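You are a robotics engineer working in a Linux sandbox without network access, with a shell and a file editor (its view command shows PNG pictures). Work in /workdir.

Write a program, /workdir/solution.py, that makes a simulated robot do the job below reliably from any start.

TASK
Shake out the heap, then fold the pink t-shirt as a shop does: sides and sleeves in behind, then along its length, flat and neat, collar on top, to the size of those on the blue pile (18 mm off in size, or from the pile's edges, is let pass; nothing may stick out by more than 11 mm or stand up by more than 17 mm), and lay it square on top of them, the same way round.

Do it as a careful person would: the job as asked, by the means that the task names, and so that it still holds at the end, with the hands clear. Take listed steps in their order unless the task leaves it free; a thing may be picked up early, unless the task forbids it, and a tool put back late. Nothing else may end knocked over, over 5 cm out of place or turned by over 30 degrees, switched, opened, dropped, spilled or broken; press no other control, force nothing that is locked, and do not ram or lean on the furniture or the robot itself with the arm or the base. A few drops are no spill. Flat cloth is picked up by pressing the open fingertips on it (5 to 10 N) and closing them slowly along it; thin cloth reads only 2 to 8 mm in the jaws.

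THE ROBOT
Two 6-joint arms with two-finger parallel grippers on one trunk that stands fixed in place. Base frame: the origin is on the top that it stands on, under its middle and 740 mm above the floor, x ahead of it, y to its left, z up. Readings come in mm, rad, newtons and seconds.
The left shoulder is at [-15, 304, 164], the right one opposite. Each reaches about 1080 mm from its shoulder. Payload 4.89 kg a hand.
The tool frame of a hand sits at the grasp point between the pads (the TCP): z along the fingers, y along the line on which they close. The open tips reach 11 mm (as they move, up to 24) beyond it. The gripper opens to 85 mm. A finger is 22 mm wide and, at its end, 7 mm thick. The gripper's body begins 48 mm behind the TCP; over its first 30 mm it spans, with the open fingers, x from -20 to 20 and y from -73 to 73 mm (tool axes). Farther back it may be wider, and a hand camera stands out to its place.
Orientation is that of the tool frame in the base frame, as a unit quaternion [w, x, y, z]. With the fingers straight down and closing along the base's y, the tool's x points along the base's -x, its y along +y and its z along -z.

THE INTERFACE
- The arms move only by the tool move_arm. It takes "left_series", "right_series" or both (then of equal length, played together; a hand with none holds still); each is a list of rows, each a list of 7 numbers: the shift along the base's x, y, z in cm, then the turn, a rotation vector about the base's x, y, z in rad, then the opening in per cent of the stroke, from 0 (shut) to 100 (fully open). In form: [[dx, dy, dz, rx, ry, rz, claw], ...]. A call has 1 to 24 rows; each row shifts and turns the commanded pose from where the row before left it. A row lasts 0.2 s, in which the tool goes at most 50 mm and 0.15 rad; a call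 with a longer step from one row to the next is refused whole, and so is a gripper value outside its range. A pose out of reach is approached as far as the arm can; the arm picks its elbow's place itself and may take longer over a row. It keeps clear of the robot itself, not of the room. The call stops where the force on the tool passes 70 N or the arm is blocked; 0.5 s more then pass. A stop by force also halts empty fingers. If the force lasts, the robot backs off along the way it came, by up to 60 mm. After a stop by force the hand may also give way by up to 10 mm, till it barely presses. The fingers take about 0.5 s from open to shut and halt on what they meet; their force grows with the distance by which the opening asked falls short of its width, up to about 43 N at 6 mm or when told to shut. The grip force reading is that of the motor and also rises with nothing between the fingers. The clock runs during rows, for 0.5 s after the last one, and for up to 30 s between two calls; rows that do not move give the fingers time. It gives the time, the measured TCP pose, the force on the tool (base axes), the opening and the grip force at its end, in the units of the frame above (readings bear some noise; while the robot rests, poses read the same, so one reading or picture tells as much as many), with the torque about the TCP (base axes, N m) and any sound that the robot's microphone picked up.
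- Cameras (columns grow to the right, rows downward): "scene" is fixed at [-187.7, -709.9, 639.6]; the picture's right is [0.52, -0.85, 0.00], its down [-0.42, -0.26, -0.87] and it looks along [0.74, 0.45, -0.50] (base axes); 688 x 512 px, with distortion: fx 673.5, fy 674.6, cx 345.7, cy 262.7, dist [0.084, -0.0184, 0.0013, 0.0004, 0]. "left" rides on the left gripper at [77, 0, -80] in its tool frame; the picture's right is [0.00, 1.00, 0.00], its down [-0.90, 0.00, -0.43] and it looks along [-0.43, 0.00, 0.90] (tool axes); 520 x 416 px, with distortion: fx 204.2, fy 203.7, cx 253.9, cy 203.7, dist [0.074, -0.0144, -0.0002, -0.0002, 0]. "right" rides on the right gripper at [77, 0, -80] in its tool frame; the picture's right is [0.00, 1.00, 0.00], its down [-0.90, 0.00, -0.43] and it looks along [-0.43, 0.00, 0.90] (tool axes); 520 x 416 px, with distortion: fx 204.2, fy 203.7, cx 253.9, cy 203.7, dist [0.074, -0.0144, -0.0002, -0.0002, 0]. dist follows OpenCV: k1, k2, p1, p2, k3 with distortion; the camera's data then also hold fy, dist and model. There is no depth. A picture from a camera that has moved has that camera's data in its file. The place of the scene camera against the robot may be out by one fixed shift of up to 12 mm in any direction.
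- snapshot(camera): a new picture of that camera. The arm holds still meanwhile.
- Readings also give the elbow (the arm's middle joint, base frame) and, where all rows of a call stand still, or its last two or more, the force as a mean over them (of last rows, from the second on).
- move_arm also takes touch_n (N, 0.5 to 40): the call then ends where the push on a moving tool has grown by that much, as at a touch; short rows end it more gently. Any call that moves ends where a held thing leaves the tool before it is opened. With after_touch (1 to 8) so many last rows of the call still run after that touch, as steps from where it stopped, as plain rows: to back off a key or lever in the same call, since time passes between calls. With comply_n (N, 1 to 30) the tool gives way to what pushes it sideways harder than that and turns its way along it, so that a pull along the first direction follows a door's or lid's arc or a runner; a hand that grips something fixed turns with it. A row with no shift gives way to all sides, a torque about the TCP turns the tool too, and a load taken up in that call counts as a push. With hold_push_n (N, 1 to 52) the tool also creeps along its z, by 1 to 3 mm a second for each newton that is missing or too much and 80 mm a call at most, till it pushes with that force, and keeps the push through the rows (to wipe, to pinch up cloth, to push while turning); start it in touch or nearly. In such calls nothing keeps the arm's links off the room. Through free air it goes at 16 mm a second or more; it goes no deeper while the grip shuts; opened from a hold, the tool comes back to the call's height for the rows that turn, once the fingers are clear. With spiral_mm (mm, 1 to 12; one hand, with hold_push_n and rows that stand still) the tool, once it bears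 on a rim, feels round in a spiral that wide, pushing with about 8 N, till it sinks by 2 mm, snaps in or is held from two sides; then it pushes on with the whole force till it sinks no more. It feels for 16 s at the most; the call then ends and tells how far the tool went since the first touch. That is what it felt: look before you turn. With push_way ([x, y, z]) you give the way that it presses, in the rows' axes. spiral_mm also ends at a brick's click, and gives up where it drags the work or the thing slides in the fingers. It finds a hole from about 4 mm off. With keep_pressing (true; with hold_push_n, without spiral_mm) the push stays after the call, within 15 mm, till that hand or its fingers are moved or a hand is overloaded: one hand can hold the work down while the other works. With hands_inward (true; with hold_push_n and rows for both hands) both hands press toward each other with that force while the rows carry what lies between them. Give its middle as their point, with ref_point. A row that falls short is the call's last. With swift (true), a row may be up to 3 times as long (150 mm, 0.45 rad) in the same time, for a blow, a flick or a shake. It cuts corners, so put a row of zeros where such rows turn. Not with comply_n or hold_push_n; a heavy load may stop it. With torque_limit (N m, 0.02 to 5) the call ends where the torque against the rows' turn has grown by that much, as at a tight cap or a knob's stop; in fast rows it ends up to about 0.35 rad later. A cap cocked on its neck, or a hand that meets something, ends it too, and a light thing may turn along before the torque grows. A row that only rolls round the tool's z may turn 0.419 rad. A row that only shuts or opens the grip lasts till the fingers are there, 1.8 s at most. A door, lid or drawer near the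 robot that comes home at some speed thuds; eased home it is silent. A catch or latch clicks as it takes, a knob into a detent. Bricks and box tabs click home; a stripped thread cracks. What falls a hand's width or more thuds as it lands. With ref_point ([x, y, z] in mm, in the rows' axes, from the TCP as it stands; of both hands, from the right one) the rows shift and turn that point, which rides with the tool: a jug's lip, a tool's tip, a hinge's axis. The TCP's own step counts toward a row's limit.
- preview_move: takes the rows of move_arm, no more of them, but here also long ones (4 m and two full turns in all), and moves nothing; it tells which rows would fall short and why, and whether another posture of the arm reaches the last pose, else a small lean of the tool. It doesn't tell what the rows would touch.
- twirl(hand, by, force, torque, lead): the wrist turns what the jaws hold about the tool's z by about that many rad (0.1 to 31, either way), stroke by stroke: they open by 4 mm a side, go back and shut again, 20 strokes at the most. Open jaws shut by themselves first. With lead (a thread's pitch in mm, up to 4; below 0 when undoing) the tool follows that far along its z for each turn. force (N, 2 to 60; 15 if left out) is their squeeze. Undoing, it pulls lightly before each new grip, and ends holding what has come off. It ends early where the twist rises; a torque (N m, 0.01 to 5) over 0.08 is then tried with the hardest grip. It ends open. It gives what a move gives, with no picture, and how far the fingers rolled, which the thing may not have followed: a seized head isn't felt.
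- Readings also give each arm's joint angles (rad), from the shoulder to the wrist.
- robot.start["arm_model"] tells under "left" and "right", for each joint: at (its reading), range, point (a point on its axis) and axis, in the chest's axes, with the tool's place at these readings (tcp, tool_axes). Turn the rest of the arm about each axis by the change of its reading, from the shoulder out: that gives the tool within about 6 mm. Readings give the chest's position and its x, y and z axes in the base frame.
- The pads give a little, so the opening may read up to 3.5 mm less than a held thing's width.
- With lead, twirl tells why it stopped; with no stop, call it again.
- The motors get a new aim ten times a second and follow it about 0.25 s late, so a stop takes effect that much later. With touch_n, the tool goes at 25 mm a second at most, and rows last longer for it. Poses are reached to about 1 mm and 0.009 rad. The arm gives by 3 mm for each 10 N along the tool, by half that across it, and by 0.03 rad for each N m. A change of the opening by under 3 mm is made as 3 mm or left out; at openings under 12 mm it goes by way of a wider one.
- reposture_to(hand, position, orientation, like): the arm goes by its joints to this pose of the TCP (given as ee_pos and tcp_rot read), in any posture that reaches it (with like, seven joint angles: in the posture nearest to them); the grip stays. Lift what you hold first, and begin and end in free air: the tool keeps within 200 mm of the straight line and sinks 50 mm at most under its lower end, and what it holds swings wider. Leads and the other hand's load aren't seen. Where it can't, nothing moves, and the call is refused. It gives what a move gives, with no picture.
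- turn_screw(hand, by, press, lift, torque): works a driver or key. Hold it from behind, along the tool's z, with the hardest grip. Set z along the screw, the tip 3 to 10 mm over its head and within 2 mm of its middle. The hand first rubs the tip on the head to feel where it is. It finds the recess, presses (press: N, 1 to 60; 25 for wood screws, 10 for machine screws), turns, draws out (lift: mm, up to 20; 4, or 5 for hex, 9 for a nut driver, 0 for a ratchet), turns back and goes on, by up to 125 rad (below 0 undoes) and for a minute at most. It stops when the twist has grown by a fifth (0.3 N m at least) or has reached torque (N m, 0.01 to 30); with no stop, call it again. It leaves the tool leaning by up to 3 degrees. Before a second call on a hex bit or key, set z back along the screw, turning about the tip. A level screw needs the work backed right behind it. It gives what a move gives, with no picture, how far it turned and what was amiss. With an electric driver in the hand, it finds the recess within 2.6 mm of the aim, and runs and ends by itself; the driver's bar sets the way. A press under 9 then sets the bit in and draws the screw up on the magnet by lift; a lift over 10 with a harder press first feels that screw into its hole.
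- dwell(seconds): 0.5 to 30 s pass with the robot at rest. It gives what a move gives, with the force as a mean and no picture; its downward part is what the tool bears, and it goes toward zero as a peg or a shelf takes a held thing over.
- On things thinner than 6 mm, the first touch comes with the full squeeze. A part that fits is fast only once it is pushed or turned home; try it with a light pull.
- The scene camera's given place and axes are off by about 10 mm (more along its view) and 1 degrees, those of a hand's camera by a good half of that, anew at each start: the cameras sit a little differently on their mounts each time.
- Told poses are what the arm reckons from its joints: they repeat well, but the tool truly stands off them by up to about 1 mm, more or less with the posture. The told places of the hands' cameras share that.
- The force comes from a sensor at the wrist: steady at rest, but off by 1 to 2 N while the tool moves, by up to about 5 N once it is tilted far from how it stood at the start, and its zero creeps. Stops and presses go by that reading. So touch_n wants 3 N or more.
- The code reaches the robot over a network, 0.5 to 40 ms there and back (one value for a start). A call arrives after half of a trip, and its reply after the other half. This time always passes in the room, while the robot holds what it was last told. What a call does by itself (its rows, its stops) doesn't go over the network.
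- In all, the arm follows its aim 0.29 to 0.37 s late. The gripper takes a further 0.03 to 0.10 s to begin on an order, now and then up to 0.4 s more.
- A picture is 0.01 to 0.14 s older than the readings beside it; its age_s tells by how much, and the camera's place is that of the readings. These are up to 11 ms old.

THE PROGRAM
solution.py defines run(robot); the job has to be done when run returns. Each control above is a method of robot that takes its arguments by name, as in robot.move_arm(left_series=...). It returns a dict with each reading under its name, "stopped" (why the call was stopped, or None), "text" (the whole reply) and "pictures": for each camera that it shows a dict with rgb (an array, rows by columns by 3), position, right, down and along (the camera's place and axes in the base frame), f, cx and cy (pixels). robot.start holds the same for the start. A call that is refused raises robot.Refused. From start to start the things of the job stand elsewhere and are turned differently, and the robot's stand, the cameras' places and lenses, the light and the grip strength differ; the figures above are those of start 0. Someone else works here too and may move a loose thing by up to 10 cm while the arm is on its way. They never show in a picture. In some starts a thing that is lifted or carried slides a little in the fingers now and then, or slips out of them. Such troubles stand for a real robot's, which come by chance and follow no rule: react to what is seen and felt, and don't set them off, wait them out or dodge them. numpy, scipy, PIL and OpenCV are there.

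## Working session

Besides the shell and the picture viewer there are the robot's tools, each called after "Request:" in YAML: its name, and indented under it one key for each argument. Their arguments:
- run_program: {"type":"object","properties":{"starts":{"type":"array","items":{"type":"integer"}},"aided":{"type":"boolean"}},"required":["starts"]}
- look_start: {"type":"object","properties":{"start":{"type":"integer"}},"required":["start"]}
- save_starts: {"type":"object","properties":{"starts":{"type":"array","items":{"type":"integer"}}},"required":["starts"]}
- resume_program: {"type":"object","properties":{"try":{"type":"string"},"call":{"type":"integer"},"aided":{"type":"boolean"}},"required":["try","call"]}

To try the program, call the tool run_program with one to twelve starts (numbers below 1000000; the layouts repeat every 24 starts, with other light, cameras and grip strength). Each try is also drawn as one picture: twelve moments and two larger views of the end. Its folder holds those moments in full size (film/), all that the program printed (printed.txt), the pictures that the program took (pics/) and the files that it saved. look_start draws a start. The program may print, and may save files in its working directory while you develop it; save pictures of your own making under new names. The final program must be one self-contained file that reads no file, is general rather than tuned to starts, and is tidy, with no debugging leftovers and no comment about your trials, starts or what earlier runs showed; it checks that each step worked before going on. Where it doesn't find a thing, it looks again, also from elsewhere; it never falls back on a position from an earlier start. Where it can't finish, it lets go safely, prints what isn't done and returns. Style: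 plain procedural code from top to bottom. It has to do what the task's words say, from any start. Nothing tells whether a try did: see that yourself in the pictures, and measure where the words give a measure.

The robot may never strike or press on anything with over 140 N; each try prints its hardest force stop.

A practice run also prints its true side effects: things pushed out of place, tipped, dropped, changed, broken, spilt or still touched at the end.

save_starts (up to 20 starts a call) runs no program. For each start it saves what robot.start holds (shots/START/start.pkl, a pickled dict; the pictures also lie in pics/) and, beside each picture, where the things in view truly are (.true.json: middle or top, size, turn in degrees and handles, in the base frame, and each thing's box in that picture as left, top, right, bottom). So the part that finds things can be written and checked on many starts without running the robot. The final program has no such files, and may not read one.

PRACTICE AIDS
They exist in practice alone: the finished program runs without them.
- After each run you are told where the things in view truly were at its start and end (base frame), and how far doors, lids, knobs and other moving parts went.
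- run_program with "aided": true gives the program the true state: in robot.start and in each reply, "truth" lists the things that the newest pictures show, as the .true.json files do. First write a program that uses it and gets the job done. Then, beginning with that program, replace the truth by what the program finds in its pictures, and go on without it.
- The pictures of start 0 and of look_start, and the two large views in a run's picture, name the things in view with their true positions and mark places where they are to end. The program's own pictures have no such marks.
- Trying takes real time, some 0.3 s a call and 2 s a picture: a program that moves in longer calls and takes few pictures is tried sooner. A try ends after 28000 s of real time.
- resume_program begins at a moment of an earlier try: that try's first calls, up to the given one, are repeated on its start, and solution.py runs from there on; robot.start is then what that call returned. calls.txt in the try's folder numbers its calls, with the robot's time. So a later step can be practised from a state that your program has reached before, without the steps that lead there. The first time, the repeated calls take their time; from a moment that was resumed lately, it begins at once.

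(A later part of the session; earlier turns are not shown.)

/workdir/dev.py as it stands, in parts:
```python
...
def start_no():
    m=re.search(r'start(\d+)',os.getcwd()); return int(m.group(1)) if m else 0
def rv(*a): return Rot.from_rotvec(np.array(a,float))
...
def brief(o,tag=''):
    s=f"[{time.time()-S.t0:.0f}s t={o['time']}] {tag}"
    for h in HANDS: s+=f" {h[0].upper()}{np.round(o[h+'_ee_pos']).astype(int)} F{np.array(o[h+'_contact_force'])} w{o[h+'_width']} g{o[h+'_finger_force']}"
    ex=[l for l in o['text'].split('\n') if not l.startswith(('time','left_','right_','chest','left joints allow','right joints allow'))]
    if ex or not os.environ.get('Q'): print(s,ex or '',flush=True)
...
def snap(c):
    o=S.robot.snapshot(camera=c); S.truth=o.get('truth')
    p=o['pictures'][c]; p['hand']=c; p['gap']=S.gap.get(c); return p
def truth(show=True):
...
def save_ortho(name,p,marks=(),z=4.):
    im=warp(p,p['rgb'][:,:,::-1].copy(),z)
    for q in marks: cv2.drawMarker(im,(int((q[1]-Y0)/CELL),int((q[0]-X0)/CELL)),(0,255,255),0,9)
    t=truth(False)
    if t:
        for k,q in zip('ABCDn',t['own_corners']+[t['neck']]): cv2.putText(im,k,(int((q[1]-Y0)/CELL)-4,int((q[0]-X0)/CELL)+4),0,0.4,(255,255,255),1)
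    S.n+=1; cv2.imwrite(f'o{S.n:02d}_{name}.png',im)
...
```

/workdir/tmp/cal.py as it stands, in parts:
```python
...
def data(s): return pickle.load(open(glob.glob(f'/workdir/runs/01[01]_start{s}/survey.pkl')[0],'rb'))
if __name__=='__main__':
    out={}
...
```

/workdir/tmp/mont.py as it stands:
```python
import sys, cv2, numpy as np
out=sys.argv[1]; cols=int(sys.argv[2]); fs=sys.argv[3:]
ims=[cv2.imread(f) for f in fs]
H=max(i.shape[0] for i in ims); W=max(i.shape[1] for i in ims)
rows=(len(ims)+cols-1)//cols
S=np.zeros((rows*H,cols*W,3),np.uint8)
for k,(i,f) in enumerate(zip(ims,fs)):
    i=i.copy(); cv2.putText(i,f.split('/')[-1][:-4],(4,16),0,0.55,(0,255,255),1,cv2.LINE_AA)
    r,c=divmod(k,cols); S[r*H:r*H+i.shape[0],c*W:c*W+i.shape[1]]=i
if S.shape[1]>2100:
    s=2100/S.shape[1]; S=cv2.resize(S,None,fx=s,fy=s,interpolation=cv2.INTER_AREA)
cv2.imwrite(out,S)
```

```bash
cd /workdir; cat > core.py <<'E'
import re

import cv2
import numpy as np
from scipy.optimize import least_squares
from scipy.spatial.transform import Rotation as Rot

HANDS = ("left", "right")
SIDE = {"left": 1, "right": -1}
OTHER = {"left": "right", "right": "left"}
BASE = {"left": np.array([60., 420.]), "right": np.array([60., -420.])}
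QUARTER = np.pi / 2
CELL = 2.
ORIGIN = np.array([-140., -660.])
GRID = np.stack(np.meshgrid(np.arange(ORIGIN[0], 760, CELL), np.arange(ORIGIN[1], 680, CELL), indexing="ij"), -1)

state = {}


def note(*args):
    pass


def unit(v):
    return np.asarray(v, float) / max(np.linalg.norm(v), 1e-9)


def down(yaw=0., pitch=0.):
    return Rot.from_euler("ZY", [yaw, pitch]) * Rot.from_rotvec([0, np.pi, 0])


def lean(rot, toward):
    """Tips the tool so that its fingers point toward [x, y], by that vector's length in rad."""
    return Rot.from_rotvec([toward[1], -toward[0], 0]) * rot


def inward(hand, pitch=0.):
    return down(-SIDE[hand] * QUARTER, pitch)


def measured(hand):
    w, x, y, z = state["reply"][hand + "_tcp_rot"]
    return np.array(state["reply"][hand + "_ee_pos"], float), Rot.from_quat([x, y, z, w])


def place(hand):
    return state["aim"][hand][0].copy()


def to(point=None, rot=None, gap=None, rows=1):
    return point, rot, gap, rows


def plan(ways, step):
    ways = {hand: way if isinstance(way, list) else [way] for hand, way in ways.items()}
    poses = {hand: [(*state["aim"][hand], state["gap"][hand])] for hand in ways}
    for k in range(max(map(len, ways.values()))):
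        legs, count = {}, 1
        for hand, way in ways.items():
            p0, r0, g0 = poses[hand][-1]
            p, r, g, rows = way[k] if k < len(way) else to()
            shift = np.zeros(3) if p is None else np.array(p, float) - p0
            turn = np.zeros(3) if r is None else (r * r0.inv()).as_rotvec()
            legs[hand] = p0, r0, shift, turn, g0 if g is None else g
            count = max(count, rows, np.linalg.norm(shift) / step, np.linalg.norm(turn) / (0.0029 * max(step, 48)))
        count = int(np.ceil(count))
        for hand, (p0, r0, shift, turn, gap) in legs.items():
            poses[hand] += [(p0 + shift * i / count, Rot.from_rotvec(turn * i / count) * r0, gap)
                            for i in range(1, count + 1)]
    return {hand: path[1:] for hand, path in poses.items()}


def rows_for(hand, path):
    rows, (p0, r0) = [], state["aim"][hand]
    for p, r, gap in path:
        if np.linalg.norm(p - p0) < 0.05:
            p = p + [0, 0, 0.1]
        rows.append([*((p - p0) / 10).tolist(), *(r * r0.inv()).as_rotvec().tolist(), float(np.clip(gap / 0.85, 0, 100))])
        p0, r0 = p, r
    return rows, (p0, r0)


def move(step=45., **ways):
    paths = plan(ways, step)
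    while any(paths.values()):
        series, ends = {}, {}
        for hand, path in paths.items():
            series[hand + "_series"], ends[hand] = rows_for(hand, path[:24])
        rows = np.array(list(series.values()))
        swift = np.linalg.norm(rows[..., :3], axis=2).max() > 4.95 or np.linalg.norm(rows[..., 3:6], axis=2).max() > 0.148
        reply = state["reply"] = state["robot"].move_arm(**series, swift=bool(swift))
        note(reply)
        row = re.search(r"stopped in row (\d+)", reply["text"])
        done = min(int(row.group(1)) if row else 24, rows.shape[1])
        state["gap"].update({hand: path[done - 1][2] for hand, path in paths.items()})
        if reply["stopped"] or "out of reach" in reply["text"]:
            state["aim"] = {hand: measured(hand) for hand in HANDS}
            if "left the tool" not in reply["text"]:
                return False
            rest = {hand: [to(*pose) for pose in path[done - 1:]] for hand, path in paths.items()}
            paths = plan(rest, step * 1.05)
        else:
            state["aim"].update(ends)
            paths = {hand: path[24:] for hand, path in paths.items()}
    return True


def tip(gap):
    return np.sqrt(57.15 ** 2 - (gap / 2 - 6) ** 2) - 33.65


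def pinch(spots, gap=50., base=0., push=7.):
    hover = {}
    for hand, (xy, rot) in spots.items():
        hover[hand] = [to([*xy, base + 80], rot, gap), to([*xy, base + tip(gap) + 24])]
    if not move(90, **hover):
        return None
    zero = {hand: state["reply"][hand + "_contact_force"][2] for hand in spots}
    slant = {hand: rot.apply([0, 0, 1]) for hand, (xy, rot) in spots.items()}
    def tcp(hand, z, g):
        s = slant[hand]
        return np.array([*spots[hand][0], z + 11 * np.hypot(*s[:2])]) - s * tip(g)
    if not move(**{hand: to(tcp(hand, base + 1, gap), rows=2) for hand in spots}):
        return None
    ways = {}
    for hand in spots:
        z = base + 1 + np.clip((state["reply"][hand + "_contact_force"][2] - zero[hand] - push) / 3.3, -3.5, 12)
        gaps = gap * np.array([1, 0.75, 0.5, 0.25, 0, 0, 0, 0, 0])
        ways[hand] = [to(tcp(hand, z, gaps[i + 1]), gap=gaps[i]) for i in range(8)]
    return ways


def look(hand):
    pic = state["robot"].snapshot(camera=hand)["pictures"][hand]
    pic["hand"] = hand
    return pic


def camera(pic, mount=None):
    mount = state["mount"][pic["hand"]] if mount is None else mount
    axes = np.array([pic["right"], pic["down"], pic["along"]])
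    return pic["position"] + mount[:3] @ axes, Rot.from_rotvec(mount[3:]).as_matrix() @ axes


def from_above(pic, image, z=0., grid=GRID):
    origin, axes = camera(pic)
    q = (np.dstack([grid, np.full(grid.shape[:2], z)]) - origin) @ axes.T
    x, y = (q[..., i] / np.maximum(q[..., 2], 1e-3) for i in (0, 1))
    k1, k2, p1, p2, k3 = pic["dist"]
    r2 = np.minimum(x * x + y * y, 3.5)
    bend = 1 + k1 * r2 + k2 * r2 ** 2 + k3 * r2 ** 3
    u = pic["f"] * (x * bend + 2 * p1 * x * y + p2 * (r2 + 2 * x * x)) + pic["cx"]
    v = pic["fy"] * (y * bend + p1 * (r2 + 2 * y * y) + 2 * p2 * x * y) + pic["cy"]
    return cv2.remap(image, np.float32(u), np.float32(v), cv2.INTER_LINEAR)


def colours(pic):
    r, g, b = cv2.split(cv2.GaussianBlur(np.float32(pic["rgb"]), (0, 0), 0.7))
    total = r + g + b + 30
    return {"pink": (r + b - 2 * g) / total, "blue": (b - r) / total, "warm": (r - g) / total}


def table_detail(pic):
    hue = colours(pic)
    bare = np.float32((hue["pink"] < 0.1) & (hue["blue"] < 0.05))
    bare[int(pic["cy"]) + 25:] = 0
    grey = np.log(from_above(pic, np.float32(pic["rgb"]).sum(2)) + 30)
    usable = cv2.erode(np.uint8(from_above(pic, bare) > 0.99), np.ones((49, 49), np.uint8)) > 0
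    return cv2.GaussianBlur(grey, (0, 0), 1.2) - cv2.GaussianBlur(grey, (0, 0), 5), usable


def same_spots(first, second, half=20, search=16):
    (a, usable_a), (b, usable_b), far, found = first, second, half + search, []
    for r in range(90, a.shape[0] - far, 24):
        for c in range(far, a.shape[1] - far, 24):
            if not (usable_a[r, c] and usable_b[r, c]):
                continue
            score = cv2.matchTemplate(b[r - far:r + far + 1, c - far:c + far + 1],
                                      a[r - half:r + half + 1, c - half:c + half + 1], cv2.TM_CCOEFF_NORMED)
            u, v = np.unravel_index(score.argmax(), score.shape)
            if score[u, v] < 0.7 or min(u, v) < 1 or max(u, v) >= 2 * search:
                continue
            s = score[u - 1:u + 2, v - 1:v + 2].astype(float)
            mixed = (s[2, 2] + s[0, 0] - s[0, 2] - s[2, 0]) / 4
            curve = np.array([[s[2, 1] + s[0, 1] - 2 * s[1, 1], mixed], [mixed, s[1, 2] + s[1, 0] - 2 * s[1, 1]]])
            if np.linalg.eigvalsh(curve).max() < -0.01:
                shift = np.array([u, v]) - search - np.linalg.solve(curve, [s[2, 1] - s[0, 1], s[1, 2] - s[1, 0]]) / 2
                found.append([[*GRID[r, c], 0], [*(GRID[r, c] + shift * CELL), 0]])
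    return np.reshape(found, (-1, 2, 3))


def calibrate(pics):
    details, pairs = [table_detail(pic) for pic in pics], []
    for i in range(len(pics)):
        for j in range(i):
            spots = same_spots(details[i], details[j])
            pairs.append([(pic, (spots[:, k] - camera(pic)[0]) @ camera(pic)[1].T)
                          for k, pic in enumerate((pics[i], pics[j]))])

    def mounts(x):
        return dict(zip(HANDS, x.reshape(2, 6) * [5, 5, 5, 0.01, 0.01, 0.01]))

    def errors(x):
        out = [0.7 * x]
        for pair in pairs:
            hits = []
            for pic, rays in pair:
                origin, axes = camera(pic, mounts(x)[pic["hand"]])
                rays = rays @ axes
                hits.append(origin[:2] - rays[:, :2] * origin[2] / rays[:, 2:])
            out.append((hits[0] - hits[1]).ravel())
        return np.concatenate(out)

    rough = least_squares(errors, np.zeros(12), loss="soft_l1").x
    fit = least_squares(errors, rough, loss="cauchy")
    state["mount"] = mounts(fit.x)
    return len(fit.fun), np.median(np.abs(fit.fun))


def find_wall(pics):
    steps = 0
    for pic in pics:
        hue = colours(pic)
        warm = cv2.GaussianBlur(from_above(pic, hue["warm"]), (0, 0), 1.5)
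        seen = cv2.erode(np.uint8(from_above(pic, np.float32(hue["pink"] < 0.1)) > 0.99), np.ones((15, 15), np.uint8))
        steps = steps + np.clip(np.roll(warm, 3, 0) - np.roll(warm, -3, 0), -0.05, 0.05) * seen
    score = np.convolve(steps[:, np.abs(GRID[0, :, 1]) < 450].mean(1), np.ones(5), "same")
    xs = GRID[:, 0, 0]
    return xs[np.argmax(score * (xs > 420))]


def shirt_mask(pics, z=4.):
    mask = np.any([from_above(pic, colours(pic)["pink"], z) > 0.15 for pic in pics], 0)
    mask = cv2.morphologyEx(np.uint8(mask), cv2.MORPH_OPEN, np.ones((3, 3), np.uint8))
    count, labels, stats, _ = cv2.connectedComponentsWithStats(mask)
    if count < 2:
        return mask > 0
    return labels == 1 + np.argmax(stats[1:, cv2.CC_STAT_AREA])


def outline(mask):
    contours, _ = cv2.findContours(np.uint8(mask), cv2.RETR_EXTERNAL, cv2.CHAIN_APPROX_NONE)
    return max(contours, key=len)[:, 0, ::-1] * CELL + ORIGIN


def begin(robot):
    state.update(robot=robot, reply=robot.dwell(seconds=0.5), mount={hand: np.zeros(6) for hand in HANDS})
    state["aim"] = {hand: measured(hand) for hand in HANDS}
    state["gap"] = {hand: 85. if state["reply"][hand + "_width"] > 18 else 0. for hand in HANDS}


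def survey():
    pics = []
    for left, right in (
            (to([400, 330, 420], inward("left", 0.2), 85), to([400, -180, 540], down(0, 0.25), 85)),
            (to([400, 180, 540], down(0, 0.25)), to([400, -330, 420], inward("right", 0.2))),
            (to([290, 170, 260], down(0, 0.4)), to([400, -220, 260], down(-0.6, 0.1))),
            (to([400, 150, 240], down(0.6, 0.1)), to([380, -330, 330], down(0, 0.44)))):
        move(110, left=[left, to()], right=[right, to()])
        pics += [look(hand) for hand in HANDS]
    print("calibration", calibrate(pics))
    state["wall"] = find_wall(pics)
    return pics
E
cat > dbg.py <<'E'
import core, os, re, time, pickle, cv2, numpy as np
from core import *
np.set_printoptions(precision=1,suppress=True,linewidth=220)
D={'t0':time.time(),'n':0,'truth':None}
def start_no():
    m=re.search(r'start(\d+)',os.getcwd()); return int(m.group(1)) if m else 0
def log(*a):
    with open('log.txt','a') as f: print(*a,file=f)
def note(o):
    s=f"[{time.time()-D['t0']:.0f}s t={o['time']}]"
    for h in HANDS: s+=f" {h[0].upper()}{np.round(o[h+'_ee_pos']).astype(int)} F{np.array(o[h+'_contact_force'])} w{o[h+'_width']} g{o[h+'_finger_force']}"
    ex=[l for l in o['text'].split('\n') if not l.startswith(('time','left_','right_','chest','left joints allow','right joints allow','stops so far'))]
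    log(s,ex or '')
    if ex: print(o['time'],[e[:150] for e in ex])
core.note=note
def look(hand):
    o=state['robot'].snapshot(camera=hand); D['truth']=o.get('truth')
    pic=o['pictures'][hand]; pic['hand']=hand
    D['n']+=1
    pickle.dump((pic,D['truth'],{k:v for k,v in state.items() if k not in('robot',)}),open(f"p{D['n']:02d}.pkl",'wb'))
    t=truth()
    if t: log('TRUTH',D['n'],{k:np.round(v,2).tolist() for k,v in t.items() if k not in('box','name','corners')})
    return pic
core.look=look
def truth():
    for x in D['truth'] or []:
        if x['name'].startswith('pink'): return x
def show(name,pic,marks=(),lines=(),z=4.):
    im=from_above(pic,pic['rgb'][:,:,::-1].copy(),z)
    px=lambda q:(int((q[1]-ORIGIN[1])/CELL),int((q[0]-ORIGIN[0])/CELL))
    for q in marks: cv2.drawMarker(im,px(q),(0,255,255),0,9)
    for l in lines: cv2.polylines(im,[np.array([px(q) for q in l])],True,(0,255,0),1)
    t=truth()
    if t:
        for k,q in zip('ABCDn',t['own_corners']+[t['neck']]): cv2.putText(im,k,(px(q)[0]-4,px(q)[1]+4),0,0.4,(255,255,255),1)
    cv2.putText(im,f"s{start_no()} {name}",(4,im.shape[0]-60),0,0.6,(0,255,255),1)
    cv2.imwrite(f"o{D['n']:02d}_{name}.png",im[30:-45,50:-50])
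core.show=show
E
cat > solution.py <<'E'
import sys
sys.path.insert(0,'/workdir')
from dbg import *

def clear_of_base(hand, xy, rot, need=295.):
    out=np.asarray(xy[:2])-BASE[hand]; r=np.linalg.norm(out)
    return lean(rot,-out/r*np.arcsin(np.clip((need-r)/260,0,0.75)))

def far_end(mask, origin, inset=16.):
    P=GRID[mask]; end=P[np.argmax(np.linalg.norm(P-origin,axis=1))]
    way=unit(end-P[np.linalg.norm(P-end,axis=1)<45].mean(0))
    return end-inset*way

def draw_line(hand, closing, length):
    s=SIDE[hand]; o=OTHER[hand]; p=closing[-1][0] if closing[-1][0] is not None else place(hand); top=min(650,length+90); x=min(480,state['wall']-140)
    move(80,**{hand:closing+[to([p[0],p[1],120]),to([x-20,s*20,top],inward(hand,-0.8))],
            o:[to(gap=60)]+[to()]*(len(closing)-1)+[to([*place(o)[:2],max(130,place(o)[2])]),to([x-20,-s*400,330],inward(o),85)]})
    move(100,**{hand:[to([x-20,s*20,top-90]),to([x-20,s*20,top]),to([x-20,s*20,top-90]),to([x-20,s*20,top]),to(rows=2)]})
    move(75,**{hand:[to([x,-s*20,top-70]),to([x,s*(length*0.45-20),top*0.42],inward(hand,-0.4)),to([x,s*(length-60),50],inward(hand))],
            o:[to(),to(),to([x,-s*150,380])]})
    pic=look(o); q=far_end(shirt_mask([pic],8.),place(hand)[:2]); show('line',pic,[q])
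    return q

def pair(x,yc,span,z,rots=(None,None),rows=1):
    return {h:to([x,yc+SIDE[h]*span/2,z],r,rows=rows) for h,r in zip(HANDS,rots)}
def seq(*ws): return {h:[w[h] for w in ws] for h in HANDS}

def overview(name):
    E=state['wall']
    move(110,left=[to(place('left')*[1,1,0]+[0,0,150]),to([400,400,350],down(),85)],right=[to(place('right')*[1,1,0]+[0,0,150]),to([E-210,-40,500],down(0,0.2),85),to()])
    pic=look('right'); show(name,pic); return pic

def run(robot):
    begin(robot); pics=survey(); E=state['wall']; print('wall',E)
    pic=look('right'); c=GRID[shirt_mask([pic],50.)].mean(0); show('heap',pic,[c],z=50.)
    r=clear_of_base('right',c,inward('right'))
    move(100,right=[to([*c,200],r,85),to([*c,45])],left=to([420,350,330],inward('left')))
    q=draw_line('right',[to(gap=g) for g in (68,51,34,17,0,0,0,0)],340)
    q=draw_line('left',pinch({'left':(q,inward('left'))},55)['left'],560)
    w=pinch({'right':(q,inward('right'))},55)['right']
    span=np.linalg.norm(place('left')[:2]-q); x0=max(215,E-380); print('span',span)
    up=seq(pair(400,0,span,250),pair(x0+60,0,span,440),pair(x0+60,0,span,360),pair(x0+60,0,span,440),pair(x0,0,span,440,rows=3))
    move(80,left=[to()]*len(w)+up['left'],right=w+up['right'])
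    move(60,**seq(pair(x0,0,span,340),pair((x0+E-85)/2,0,span,170),pair(E-85,0,span,40)))
    move(90,left=[to(gap=50,rows=2),to(place('left')+[-20,0,80]),to([E-210,100,440],down(0,0.2),85),to()])
    pic=look('left'); mask=shirt_mask([pic]); O=outline(mask); B=place('right')[:2]
    d=np.linalg.norm(O-B,axis=1); cand=O[(np.abs(d-400)<5)]; e=cand[np.argmin(cand[:,0])]
    P=GRID[mask]; way=unit(P[np.linalg.norm(P-e,axis=1)<40].mean(0)-e); q=e+14*way
    show('diag',pic,[q])
    a=np.arctan2(*(q-B)[::-1])-QUARTER
    w=pinch({'left':(q,down(a-QUARTER))},45)['left']
    span=412.; rots=(inward('left'),inward('right'))
    lift={'left':to([q[0]+30,q[1],200]),'right':to([B[0]-20,B[1],200])}
    up=seq(lift,pair(E-200,0,span,530,rots),pair(E-200,0,span,450),pair(E-200,0,span,530),pair(E-110,0,span,500,rows=3))
    move(80,left=w+up['left'],right=[to()]*len(w)+up['right'])
    xe=max(E-450,170)
    ends=tuple(clear_of_base(h,[xe,SIDE[h]*span/2],inward(h),330) for h in HANDS)
    move(55,**seq(pair(E-90,0,span,390),pair(E-150,0,span,300),pair(xe,0,span,75,ends)))
    move(**{h:to(gap=50,rows=2) for h in HANDS})
    move(90,**{h:to(place(h)+[90,0,70]) for h in HANDS})
    overview('side')
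E
python3 -c "import solution"
```

```text
(no output)
```

Request:
run_program:
  starts: [0,3,6,9,14,16,18,22]
  aided: true

```text
start 0: the program ran to its end; ended at 78 s after 39 calls; force stops 0; side effects: none; picture: runs/012_start0/film.png
truly, at the start (base frame, mm): pink t-shirt middle [429.0, -371.0, 35.0], its own corners (two of the hem, then the upper outer ends) [[349.0, -359.0, 2.0], [426.0, -348.0, 1.0], [435.0, -471.0, 1.0], [376.0, -292.0, 3.0]], the middle of its top edge [516.0, -432.0, 2.0], 17% lying open
truly, at the end (base frame, mm): pink t-shirt middle [308.0, 57.0, 19.0], its own corners (two of the hem, then the upper outer ends) [[459.0, -187.0, 12.0], [142.0, -196.0, 2.0], [287.0, 162.0, 44.0], [460.0, 170.0, 1.0]], the middle of its top edge [293.0, 273.0, 43.0], 77% lying open; folded blue t-shirt middle [201.0, 184.0, 31.0], turned -77.0 degrees; folded blue t-shirt middle [211.0, 197.0, 10.0], turned -80.0 degrees
calibration (1190, np.float64(0.26717661037392304))
wall 642.0
span 530.3681748737241

start 3: the program ran to its end; ended at 82 s after 39 calls; force stops 0; side effects: none; picture: runs/012_start3/film.png
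truly, at the start (base frame, mm): pink t-shirt middle [364.0, -376.0, 35.0], its own corners (two of the hem, then the upper outer ends) [[287.0, -352.0, 2.0], [365.0, -353.0, 1.0], [355.0, -476.0, 1.0], [324.0, -290.0, 3.0]], the middle of its top edge [441.0, -450.0, 2.0], 17% lying open
truly, at the end (base frame, mm): pink t-shirt middle [294.0, 52.0, 16.0], its own corners (two of the hem, then the upper outer ends) [[423.0, -40.0, 17.0], [138.0, -192.0, 5.0], [247.0, 158.0, 25.0], [523.0, 153.0, 13.0]], the middle of its top edge [270.0, 263.0, 16.0], 72% lying open
calibration (1124, np.float64(0.387834316637651))
wall 594.0
span 517.1403860323768

start 6: the program ran to its end; ended at 78 s after 39 calls; force stops 0; side effects: none; picture: runs/012_start6/film.png
truly, at the start (base frame, mm): pink t-shirt middle [405.0, -296.0, 35.0], its own corners (two of the hem, then the upper outer ends) [[330.0, -324.0, 2.0], [392.0, -277.0, 1.0], [460.0, -380.0, 1.0], [320.0, -254.0, 3.0]], the middle of its top edge [511.0, -307.0, 2.0], 17% lying open
truly, at the end (base frame, mm): pink t-shirt middle [328.0, 43.0, 17.0], its own corners (two of the hem, then the upper outer ends) [[460.0, -53.0, 13.0], [142.0, -181.0, 17.0], [262.0, 152.0, 44.0], [549.0, 151.0, 1.0]], the middle of its top edge [324.0, 253.0, 43.0], 74% lying open; folded blue t-shirt middle [219.0, 204.0, 31.0], turned -61.0 degrees; folded blue t-shirt middle [225.0, 212.0, 10.0], turned -63.0 degrees
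calibration (1098, np.float64(0.3327362226904995))
wall 642.0
span 518.0352532039387

start 9: the program ran to its end; ended at 75 s after 39 calls; force stops 0; side effects: none; picture: runs/012_start9/film.png
truly, at the start (base frame, mm): pink t-shirt middle [299.0, -353.0, 35.0], its own corners (two of the hem, then the upper outer ends) [[220.0, -335.0, 2.0], [298.0, -330.0, 1.0], [297.0, -453.0, 1.0], [252.0, -271.0, 3.0]], the middle of its top edge [380.0, -421.0, 2.0], 18% lying open
truly, at the end (base frame, mm): pink t-shirt middle [275.0, 56.0, 13.0], its own corners (two of the hem, then the upper outer ends) [[457.0, -156.0, 10.0], [127.0, -207.0, 14.0], [258.0, 108.0, 1.0], [483.0, 206.0, 6.0]], the middle of its top edge [214.0, 270.0, 28.0], 77% lying open
calibration (1144, np.float64(0.2942534769873504))
wall 544.0
span 526.3617328938851

start 14: the program crashed; ended at 58 s after 32 calls; force stops 1, the hardest at 70 N; side effects: shirt is still touched; picture: runs/012_start14/film.png
truly, at the start (base frame, mm): pink t-shirt middle [416.0, -316.0, 35.0], its own corners (two of the hem, then the upper outer ends) [[335.0, -315.0, 2.0], [410.0, -294.0, 1.0], [436.0, -414.0, 1.0], [352.0, -246.0, 3.0]], the middle of its top edge [510.0, -365.0, 2.0], 17% lying open; folded blue t-shirt middle [212.0, 79.0, 31.0], turned -80.0 degrees; folded blue t-shirt middle [223.0, 92.0, 10.0], turned -82.0 degrees
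truly, at the end (base frame, mm): pink t-shirt middle [454.0, -4.0, 11.0], its own corners (two of the hem, then the upper outer ends) [[356.0, -73.0, 9.0], [558.0, -258.0, 17.0], [301.0, -108.0, 1.0], [548.0, 258.0, 16.0]], the middle of its top edge [340.0, 136.0, 23.0], 56% lying open; folded blue t-shirt middle [205.0, 77.0, 31.0], turned -79.0 degrees; folded blue t-shirt middle [223.0, 90.0, 10.0], turned -83.0 degrees
calibration (1154, np.float64(0.2015415870077817))
wall 644.0
span 499.3131289323642
57.7 ['stopped in row 6 (left hand): the force on the tool passed its limit at 70 N (the readings are from after the stop); the commanded pose is now the mea']
Traceback (most recent call last):
  File "solution.py", line 51, in run
    w=pinch({'left':(q,down(a-QUARTER))},45)['left']
      ~~~~~~~~~~~~~~~~~~~~~~~~~~~~~~~~~~~~~~^^^^^^^^
TypeError: 'NoneType' object is not subscriptable

start 16: the program ran to its end; ended at 77 s after 39 calls; force stops 0; side effects: none; picture: runs/012_start16/film.png
truly, at the start (base frame, mm): pink t-shirt middle [261.0, -343.0, 35.0], its own corners (two of the hem, then the upper outer ends) [[185.0, -317.0, 2.0], [263.0, -320.0, 1.0], [249.0, -443.0, 1.0], [224.0, -257.0, 3.0]], the middle of its top edge [335.0, -420.0, 2.0], 17% lying open
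truly, at the end (base frame, mm): pink t-shirt middle [267.0, 47.0, 13.0], its own corners (two of the hem, then the upper outer ends) [[418.0, -177.0, 7.0], [134.0, -181.0, 24.0], [241.0, 88.0, 1.0], [484.0, 182.0, 9.0]], the middle of its top edge [215.0, 260.0, 19.0], 71% lying open
calibration (988, np.float64(0.23906419031879977))
wall 544.0
span 527.6602774849506

start 18: the program ran to its end; ended at 83 s after 39 calls; force stops 0; side effects: none; picture: runs/012_start18/film.png
truly, at the start (base frame, mm): pink t-shirt middle [379.0, -356.0, 35.0], its own corners (two of the hem, then the upper outer ends) [[299.0, -367.0, 2.0], [370.0, -335.0, 1.0], [414.0, -450.0, 1.0], [306.0, -296.0, 3.0]], the middle of its top edge [480.0, -390.0, 2.0], 17% lying open; folded blue t-shirt middle [216.0, 155.0, 31.0], turned -72.0 degrees; folded blue t-shirt middle [225.0, 169.0, 10.0], turned -74.0 degrees
truly, at the end (base frame, mm): pink t-shirt middle [318.0, 55.0, 20.0], its own corners (two of the hem, then the upper outer ends) [[460.0, -189.0, 7.0], [161.0, -189.0, 2.0], [282.0, 167.0, 44.0], [560.0, 170.0, 9.0]], the middle of its top edge [304.0, 270.0, 36.0], 81% lying open; folded blue t-shirt middle [216.0, 155.0, 31.0], turned -72.0 degrees
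calibration (986, np.float64(0.19687881268114893))
wall 644.0
span 522.0789339170403

start 22: the program ran to its end; ended at 75 s after 39 calls; force stops 0; side effects: none; picture: runs/012_start22/film.png
truly, at the start (base frame, mm): pink t-shirt middle [318.0, -286.0, 35.0], its own corners (two of the hem, then the upper outer ends) [[238.0, -272.0, 2.0], [316.0, -263.0, 1.0], [323.0, -386.0, 1.0], [266.0, -206.0, 3.0]], the middle of its top edge [404.0, -348.0, 2.0], 17% lying open
truly, at the end (base frame, mm): pink t-shirt middle [271.0, 63.0, 15.0], its own corners (two of the hem, then the upper outer ends) [[409.0, -20.0, 15.0], [122.0, -189.0, 6.0], [257.0, 98.0, 13.0], [485.0, 197.0, 9.0]], the middle of its top edge [219.0, 269.0, 31.0], 66% lying open
calibration (1100, np.float64(0.26240393612528123))
wall 544.0
span 523.1139292247412
```

```bash
cd /workdir; python3 tmp/mont.py tmp/m.png 4 runs/012_start{0,3,6,9,14,16,18,22}/o*_{diag,side}.png 2>/dev/null || python3 tmp/mont.py tmp/m.png 4 $(for s in 0 3 6 9 14 16 18 22; do ls runs/012_start$s/o*_diag.png runs/012_start$s/o*_side.png 2>/dev/null; done); cut -c1-250 runs/012_start0/log.txt
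```

```text
[2s t=2.9] L[400 330 420] F[ 0.9 -0.6  0. ] w85.3 g0.1 R[ 400 -179  540] F[-0.2 -1.7 -0.6] w85.3 g0.1 
TRUTH 1 {'centre': [429.0, -371.0, 35.0], 'top_z': 128.0, 'own_corners': [[349.0, -359.0, 2.0], [426.0, -348.0, 1.0], [435.0, -471.0, 1.0], [376.0, -292.0, 3.0]], 'lies_open': 0.17, 'neck': [516.0, -432.0, 2.0]}
TRUTH 2 {'centre': [429.0, -371.0, 35.0], 'top_z': 128.0, 'own_corners': [[349.0, -359.0, 2.0], [426.0, -348.0, 1.0], [435.0, -471.0, 1.0], [376.0, -292.0, 3.0]], 'lies_open': 0.17, 'neck': [516.0, -432.0, 2.0]}
[6s t=4.8] L[400 180 541] F[-0.2  0.4  0.6] w85.3 g0.1 R[ 400 -330  420] F[-0.1  0.1  0. ] w85.3 g0.2 
TRUTH 3 {'centre': [429.0, -371.0, 35.0], 'top_z': 128.0, 'own_corners': [[349.0, -359.0, 2.0], [426.0, -348.0, 1.0], [435.0, -471.0, 1.0], [376.0, -292.0, 3.0]], 'lies_open': 0.17, 'neck': [516.0, -432.0, 2.0]}
TRUTH 4 {'centre': [429.0, -371.0, 35.0], 'top_z': 128.0, 'own_corners': [[349.0, -359.0, 2.0], [426.0, -348.0, 1.0], [435.0, -471.0, 1.0], [376.0, -292.0, 3.0]], 'lies_open': 0.17, 'neck': [516.0, -432.0, 2.0]}
[10s t=7.2] L[290 170 260] F[0.1 0.3 1.2] w85.3 g0.1 R[ 400 -220  260] F[ 0.  -0.4 -0.1] w85.3 g0.1 
TRUTH 5 {'centre': [429.0, -371.0, 35.0], 'top_z': 128.0, 'own_corners': [[349.0, -359.0, 2.0], [426.0, -348.0, 1.0], [435.0, -471.0, 1.0], [376.0, -292.0, 3.0]], 'lies_open': 0.17, 'neck': [516.0, -432.0, 2.0]}
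TRUTH 6 {'centre': [429.0, -371.0, 35.0], 'top_z': 128.0, 'own_corners': [[349.0, -359.0, 2.0], [426.0, -348.0, 1.0], [435.0, -471.0, 1.0], [376.0, -292.0, 3.0]], 'lies_open': 0.17, 'neck': [516.0, -432.0, 2.0]}
[13s t=8.7] L[400 150 241] F[ 0.1 -0.3  0. ] w85.3 g0.0 R[ 380 -330  329] F[ 0.1 -1.3 -1. ] w85.3 g0.1 
TRUTH 7 {'centre': [429.0, -371.0, 35.0], 'top_z': 128.0, 'own_corners': [[349.0, -359.0, 2.0], [426.0, -348.0, 1.0], [435.0, -471.0, 1.0], [376.0, -292.0, 3.0]], 'lies_open': 0.17, 'neck': [516.0, -432.0, 2.0]}
TRUTH 8 {'centre': [429.0, -371.0, 35.0], 'top_z': 128.0, 'own_corners': [[349.0, -359.0, 2.0], [426.0, -348.0, 1.0], [435.0, -471.0, 1.0], [376.0, -292.0, 3.0]], 'lies_open': 0.17, 'neck': [516.0, -432.0, 2.0]}
TRUTH 9 {'centre': [429.0, -371.0, 35.0], 'top_z': 128.0, 'own_corners': [[349.0, -359.0, 2.0], [426.0, -348.0, 1.0], [435.0, -471.0, 1.0], [376.0, -292.0, 3.0]], 'lies_open': 0.17, 'neck': [516.0, -432.0, 2.0]}
[43s t=12.6] L[420 350 330] F[ 0.2 -0.4 -0.1] w85.3 g0.2 R[ 422 -366   45] F[ 0.  -0.1  1.2] w85.3 g0.7 
[216s t=18.1] L[460 400 330] F[-0.5 -0.1  0. ] w85.3 g0.2 R[459 -20 430] F[ 0.6 -0.9 -0.9] w16.8 g39.2 
[261s t=19.9] L[460 400 330] F[-0.3 -0.1  0.5] w85.3 g0.1 R[460 -20 430] F[ 0.1 -0.7 -0.8] w16.8 g39.3 
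[323s t=22.6] L[480 149 380] F[-0.1  0.1  0. ] w85.3 g0.0 R[ 480 -280   52] F[-0.1  2.7  6. ] w16.8 g40.0 
TRUTH 10 {'centre': [477.0, -266.0, 22.0], 'top_z': 79.0, 'own_corners': [[435.0, -209.0, 4.0], [471.0, -262.0, 1.0], [441.0, -364.0, 1.0], [435.0, -81.0, 9.0]], 'lies_open': 0.21, 'neck': [538.0, -228.0, 12.0]}
[365s t=24.5] L[431 -97  43] F[0.2 0.  0.7] w55.1 g0.1 R[ 480 -281   52] F[0.4 2.5 6. ] w16.8 g39.4 
[392s t=25.6] L[431 -97  22] F[-0.3  0.6  4.5] w55.7 g0.5 R[ 480 -280   52] F[0.3 2.1 5.8] w16.8 g39.4 
[555s t=36.1] L[460  20 650] F[-3.7  0.3 -0.1] w4.9 g5.5 R[ 459 -400  330] F[-0.2 -0.1  0.1] w85.3 g0.0 
[570s t=38.0] L[460  19 650] F[-3.1  0.8 -0.2] w4.9 g5.7 R[ 460 -400  330] F[-0.1 -0.3 -0.1] w85.3 g0.0 
[619s t=41.5] L[480 499  50] F[0.  0.  0.5] w4.9 g6.1 R[ 480 -150  380] F[-0.5 -0.4 -0.5] w85.3 g0.0 
TRUTH 11 {'centre': [487.0, 217.0, 16.0], 'top_z': 48.0, 'own_corners': [[509.0, 192.0, 2.0], [466.0, -48.0, 9.0], [552.0, 37.0, 1.0], [482.0, 514.0, 45.0]], 'lies_open': 0.38, 'neck': [484.0, 267.0, 4.0]}
[642s t=43.2] L[480 500  50] F[ 0.  -0.7  0. ] w4.9 g5.7 R[461 -30  44] F[ 0.1  0.2 -0.4] w55.1 g0.1 
[656s t=44.3] L[481 500  50] F[ 0.  -0.3  0.3] w4.9 g5.5 R[461 -30  22] F[-0.8  0.1  3.7] w55.7 g0.7 
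[749s t=54.6] L[263 264 440] F[ 0.1 -0.1 -0.5] w4.9 g5.7 R[ 261 -265  439] F[ 0.2  0.4 -0.7] w3.2 g11.5 
[776s t=57.2] L[558 264  40] F[-0.4 -0.2  0. ] w4.9 g5.5 R[ 556 -265   40] F[-0.7  0.  -0.7] w3.2 g11.3 
[799s t=60.5] L[433  99 440] F[-0.1  0.7  0. ] w85.3 g0.1 R[ 556 -266   39] F[-0.8 -0.2 -0.3] w3.2 g11.1 
TRUTH 12 {'centre': [446.0, 7.0, 8.0], 'top_z': 42.0, 'own_corners': [[330.0, -42.0, 16.0], [557.0, -280.0, 22.0], [306.0, -113.0, 1.0], [569.0, 280.0, 20.0]], 'lies_open': 0.57, 'neck': [344.0, 139.0, 28.0]}
[815s t=62.5] L[292  14  46] F[-0.1 -0.1  0.4] w45.2 g0.0 R[ 556 -265   39] F[-0.6 -0.1 -0.3] w3.2 g11.3 
[823s t=63.5] L[293  14  24] F[-1.   1.8  8.6] w45.5 g1.0 R[ 556 -265   39] F[-0.8 -0.3 -0.4] w3.2 g11.7 
[878s t=70.0] L[533 205 500] F[ 0.1 -1.  -0.2] w4.3 g42.9 R[ 532 -206  499] F[-0.5  0.7  0.4] w3.2 g11.5 
[903s t=73.0] L[192 205  76] F[ 1.8 -1.6  1.3] w4.3 g43.1 R[ 191 -207   74] F[-0.2  1.7 -0.7] w3.2 g11.2 
[913s t=74.5] L[193 205  75] F[1. 0. 0.] w49.6 g0.1 R[ 191 -206   74] F[ 0.  -0.2 -0.7] w49.9 g0.1 
[917s t=75.6] L[282 205 145] F[0.2 0.1 0. ] w49.6 g0.0 R[ 282 -207  145] F[-0.3 -0.2 -0.8] w49.9 g0.0 
[919s t=77.6] L[401 399 350] F[ 0.  -0.2  0.4] w85.3 g0.0 R[432 -40 499] F[-0.5 -0.2 -0.5] w85.3 g0.2 
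TRUTH 13 {'centre': [308.0, 57.0, 19.0], 'top_z': 63.0, 'own_corners': [[459.0, -187.0, 12.0], [142.0, -196.0, 2.0], [287.0, 162.0, 44.0], [460.0, 170.0, 1.0]], 'lies_open': 0.77, 'neck': [293.0, 273.0, 43.0]}
```

View /workdir/tmp/m.png

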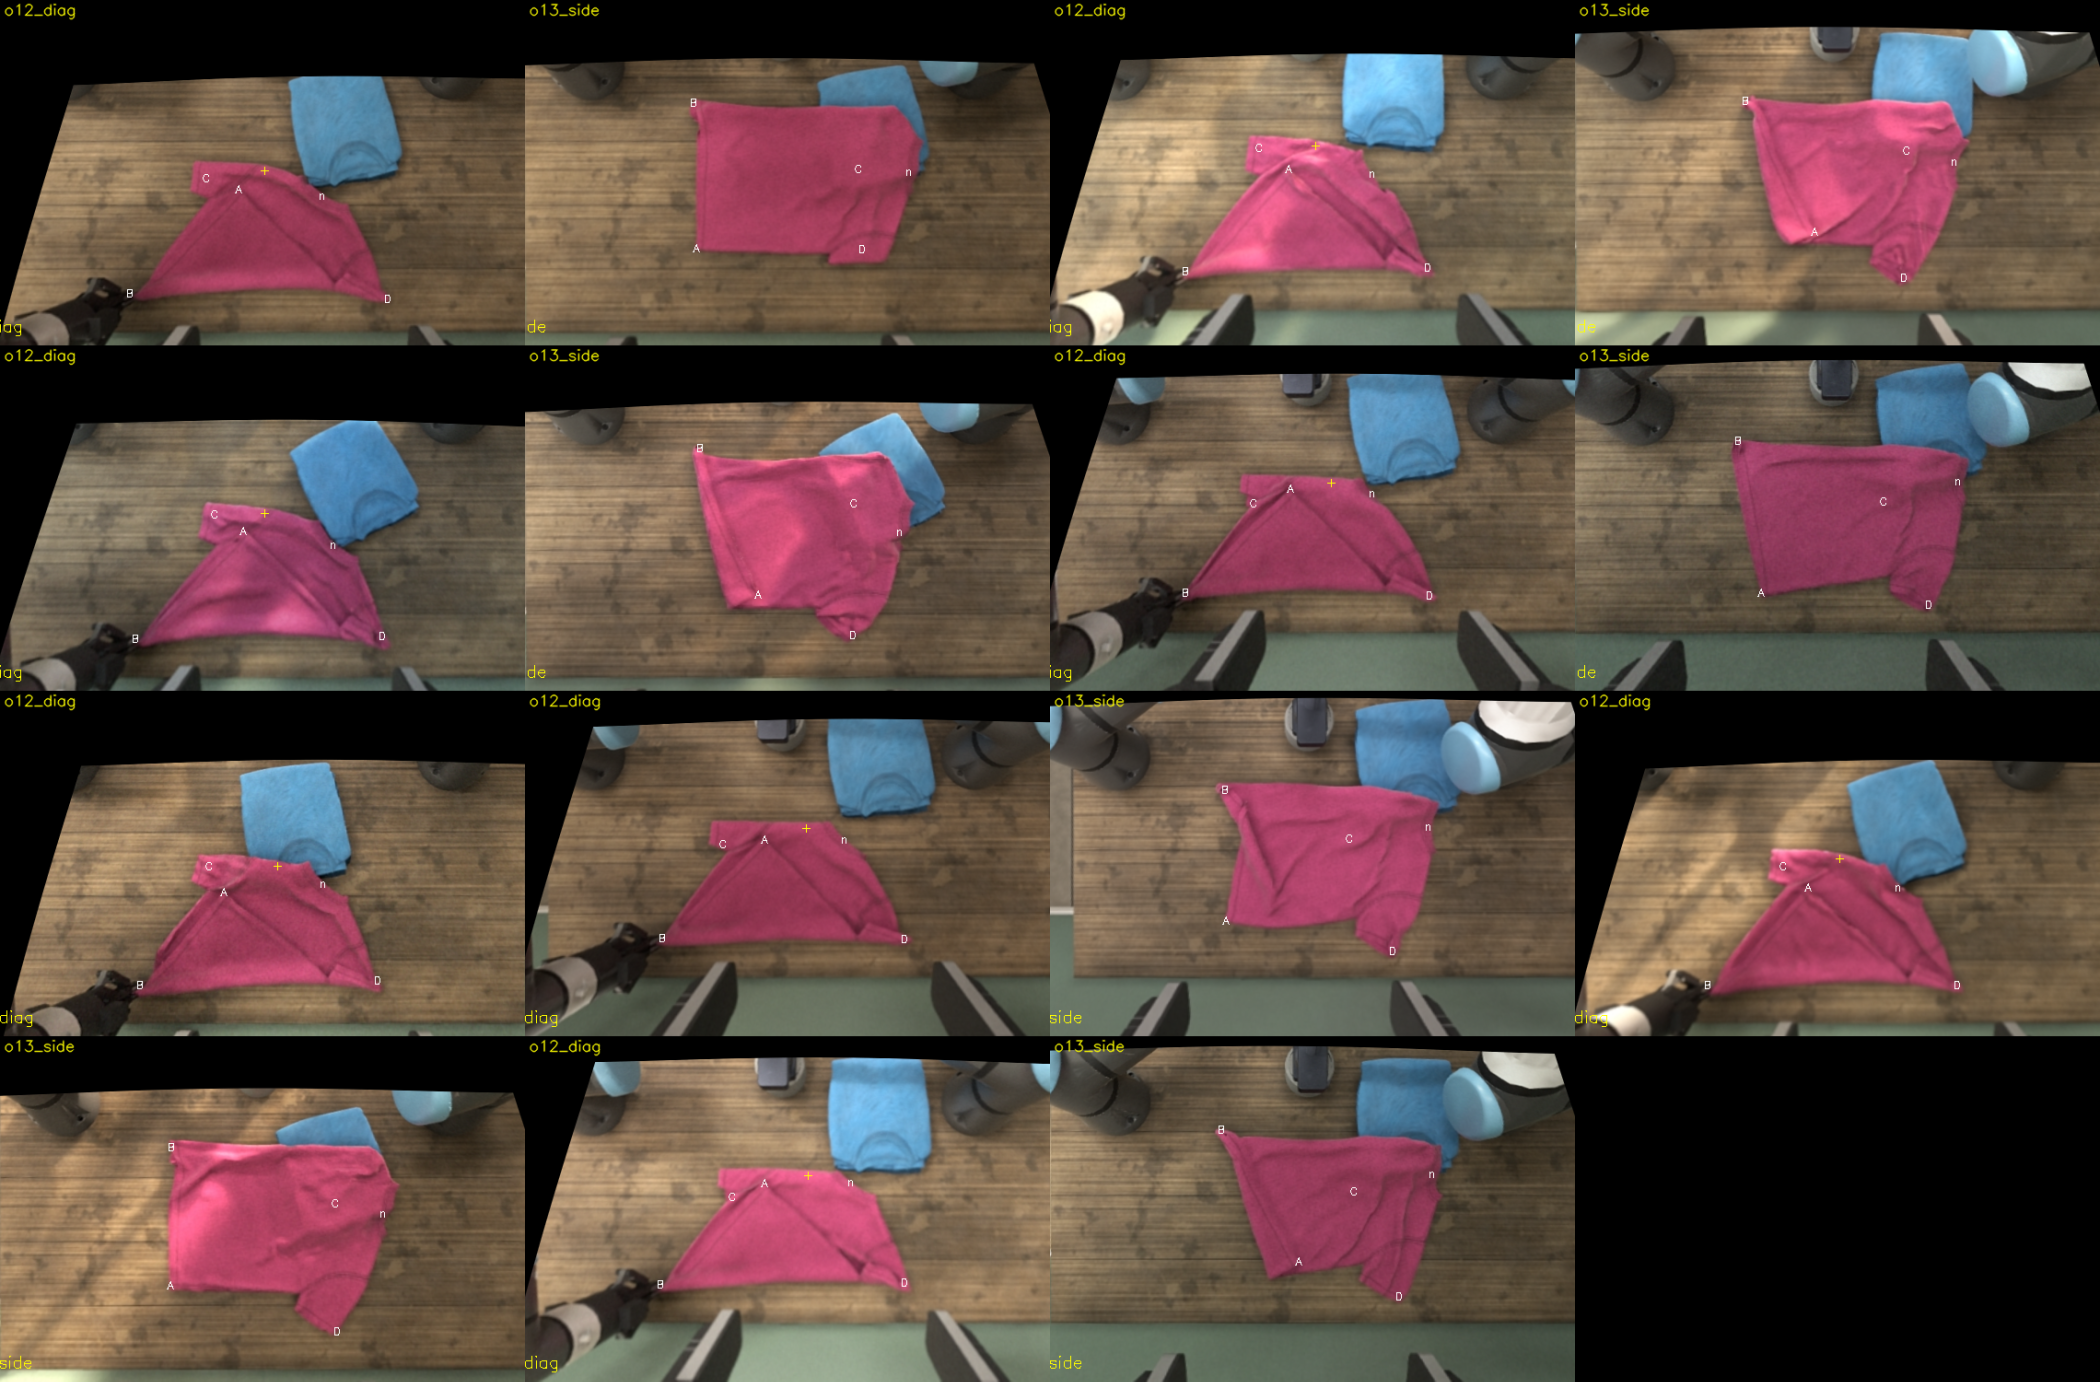

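```bash
cd /workdir; cat > tmp/zoom.py <<'E'
import sys; sys.path.insert(0,'/workdir')
import core,pickle,cv2,numpy as np
from core import *
def load(f):
    pic,tr,st=pickle.load(open(f,'rb')); state.update(st); return pic,tr
def zoom(f,x0=100,x1=660,y0=-330,y1=350,s=0.8,z=4,grid=True):
    pic,tr=load(f)
    G=np.stack(np.meshgrid(np.arange(x0,x1,s),np.arange(y0,y1,s),indexing='ij'),-1)
    im=from_above(pic,pic['rgb'][:,:,::-1].copy(),z,G)
    if grid:
        for x in range(int(np.ceil(x0/50))*50,x1,50):
            for y in range(int(np.ceil(y0/50))*50,y1,50): cv2.drawMarker(im,(int((y-y0)/s),int((x-x0)/s)),(255,255,255),0,3)
            cv2.putText(im,str(x),(0,int((x-x0)/s)+4),0,0.4,(0,255,255),1)
        for y in range(int(np.ceil(y0/100))*100,y1,100): cv2.putText(im,str(y),(int((y-y0)/s)-12,10),0,0.4,(0,255,255),1)
    cv2.putText(im,f.split('runs/')[-1],(40,im.shape[0]-8),0,0.5,(0,255,255),1)
    return im
def sheet(ims,cols,out='/workdir/tmp/m.png'):
    ims=list(ims)
    while len(ims)%cols: ims.append(ims[0]*0)
    cv2.imwrite(out,np.vstack([np.hstack(ims[i:i+cols]) for i in range(0,len(ims),cols)]))
if __name__=='__main__':
    sheet([zoom(f) for f in sys.argv[1:]],2)
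E
python3 tmp/zoom.py runs/012_start{18,9,0}/p13.pkl runs/012_start3/p12.pkl
```

```text
(no output)
```

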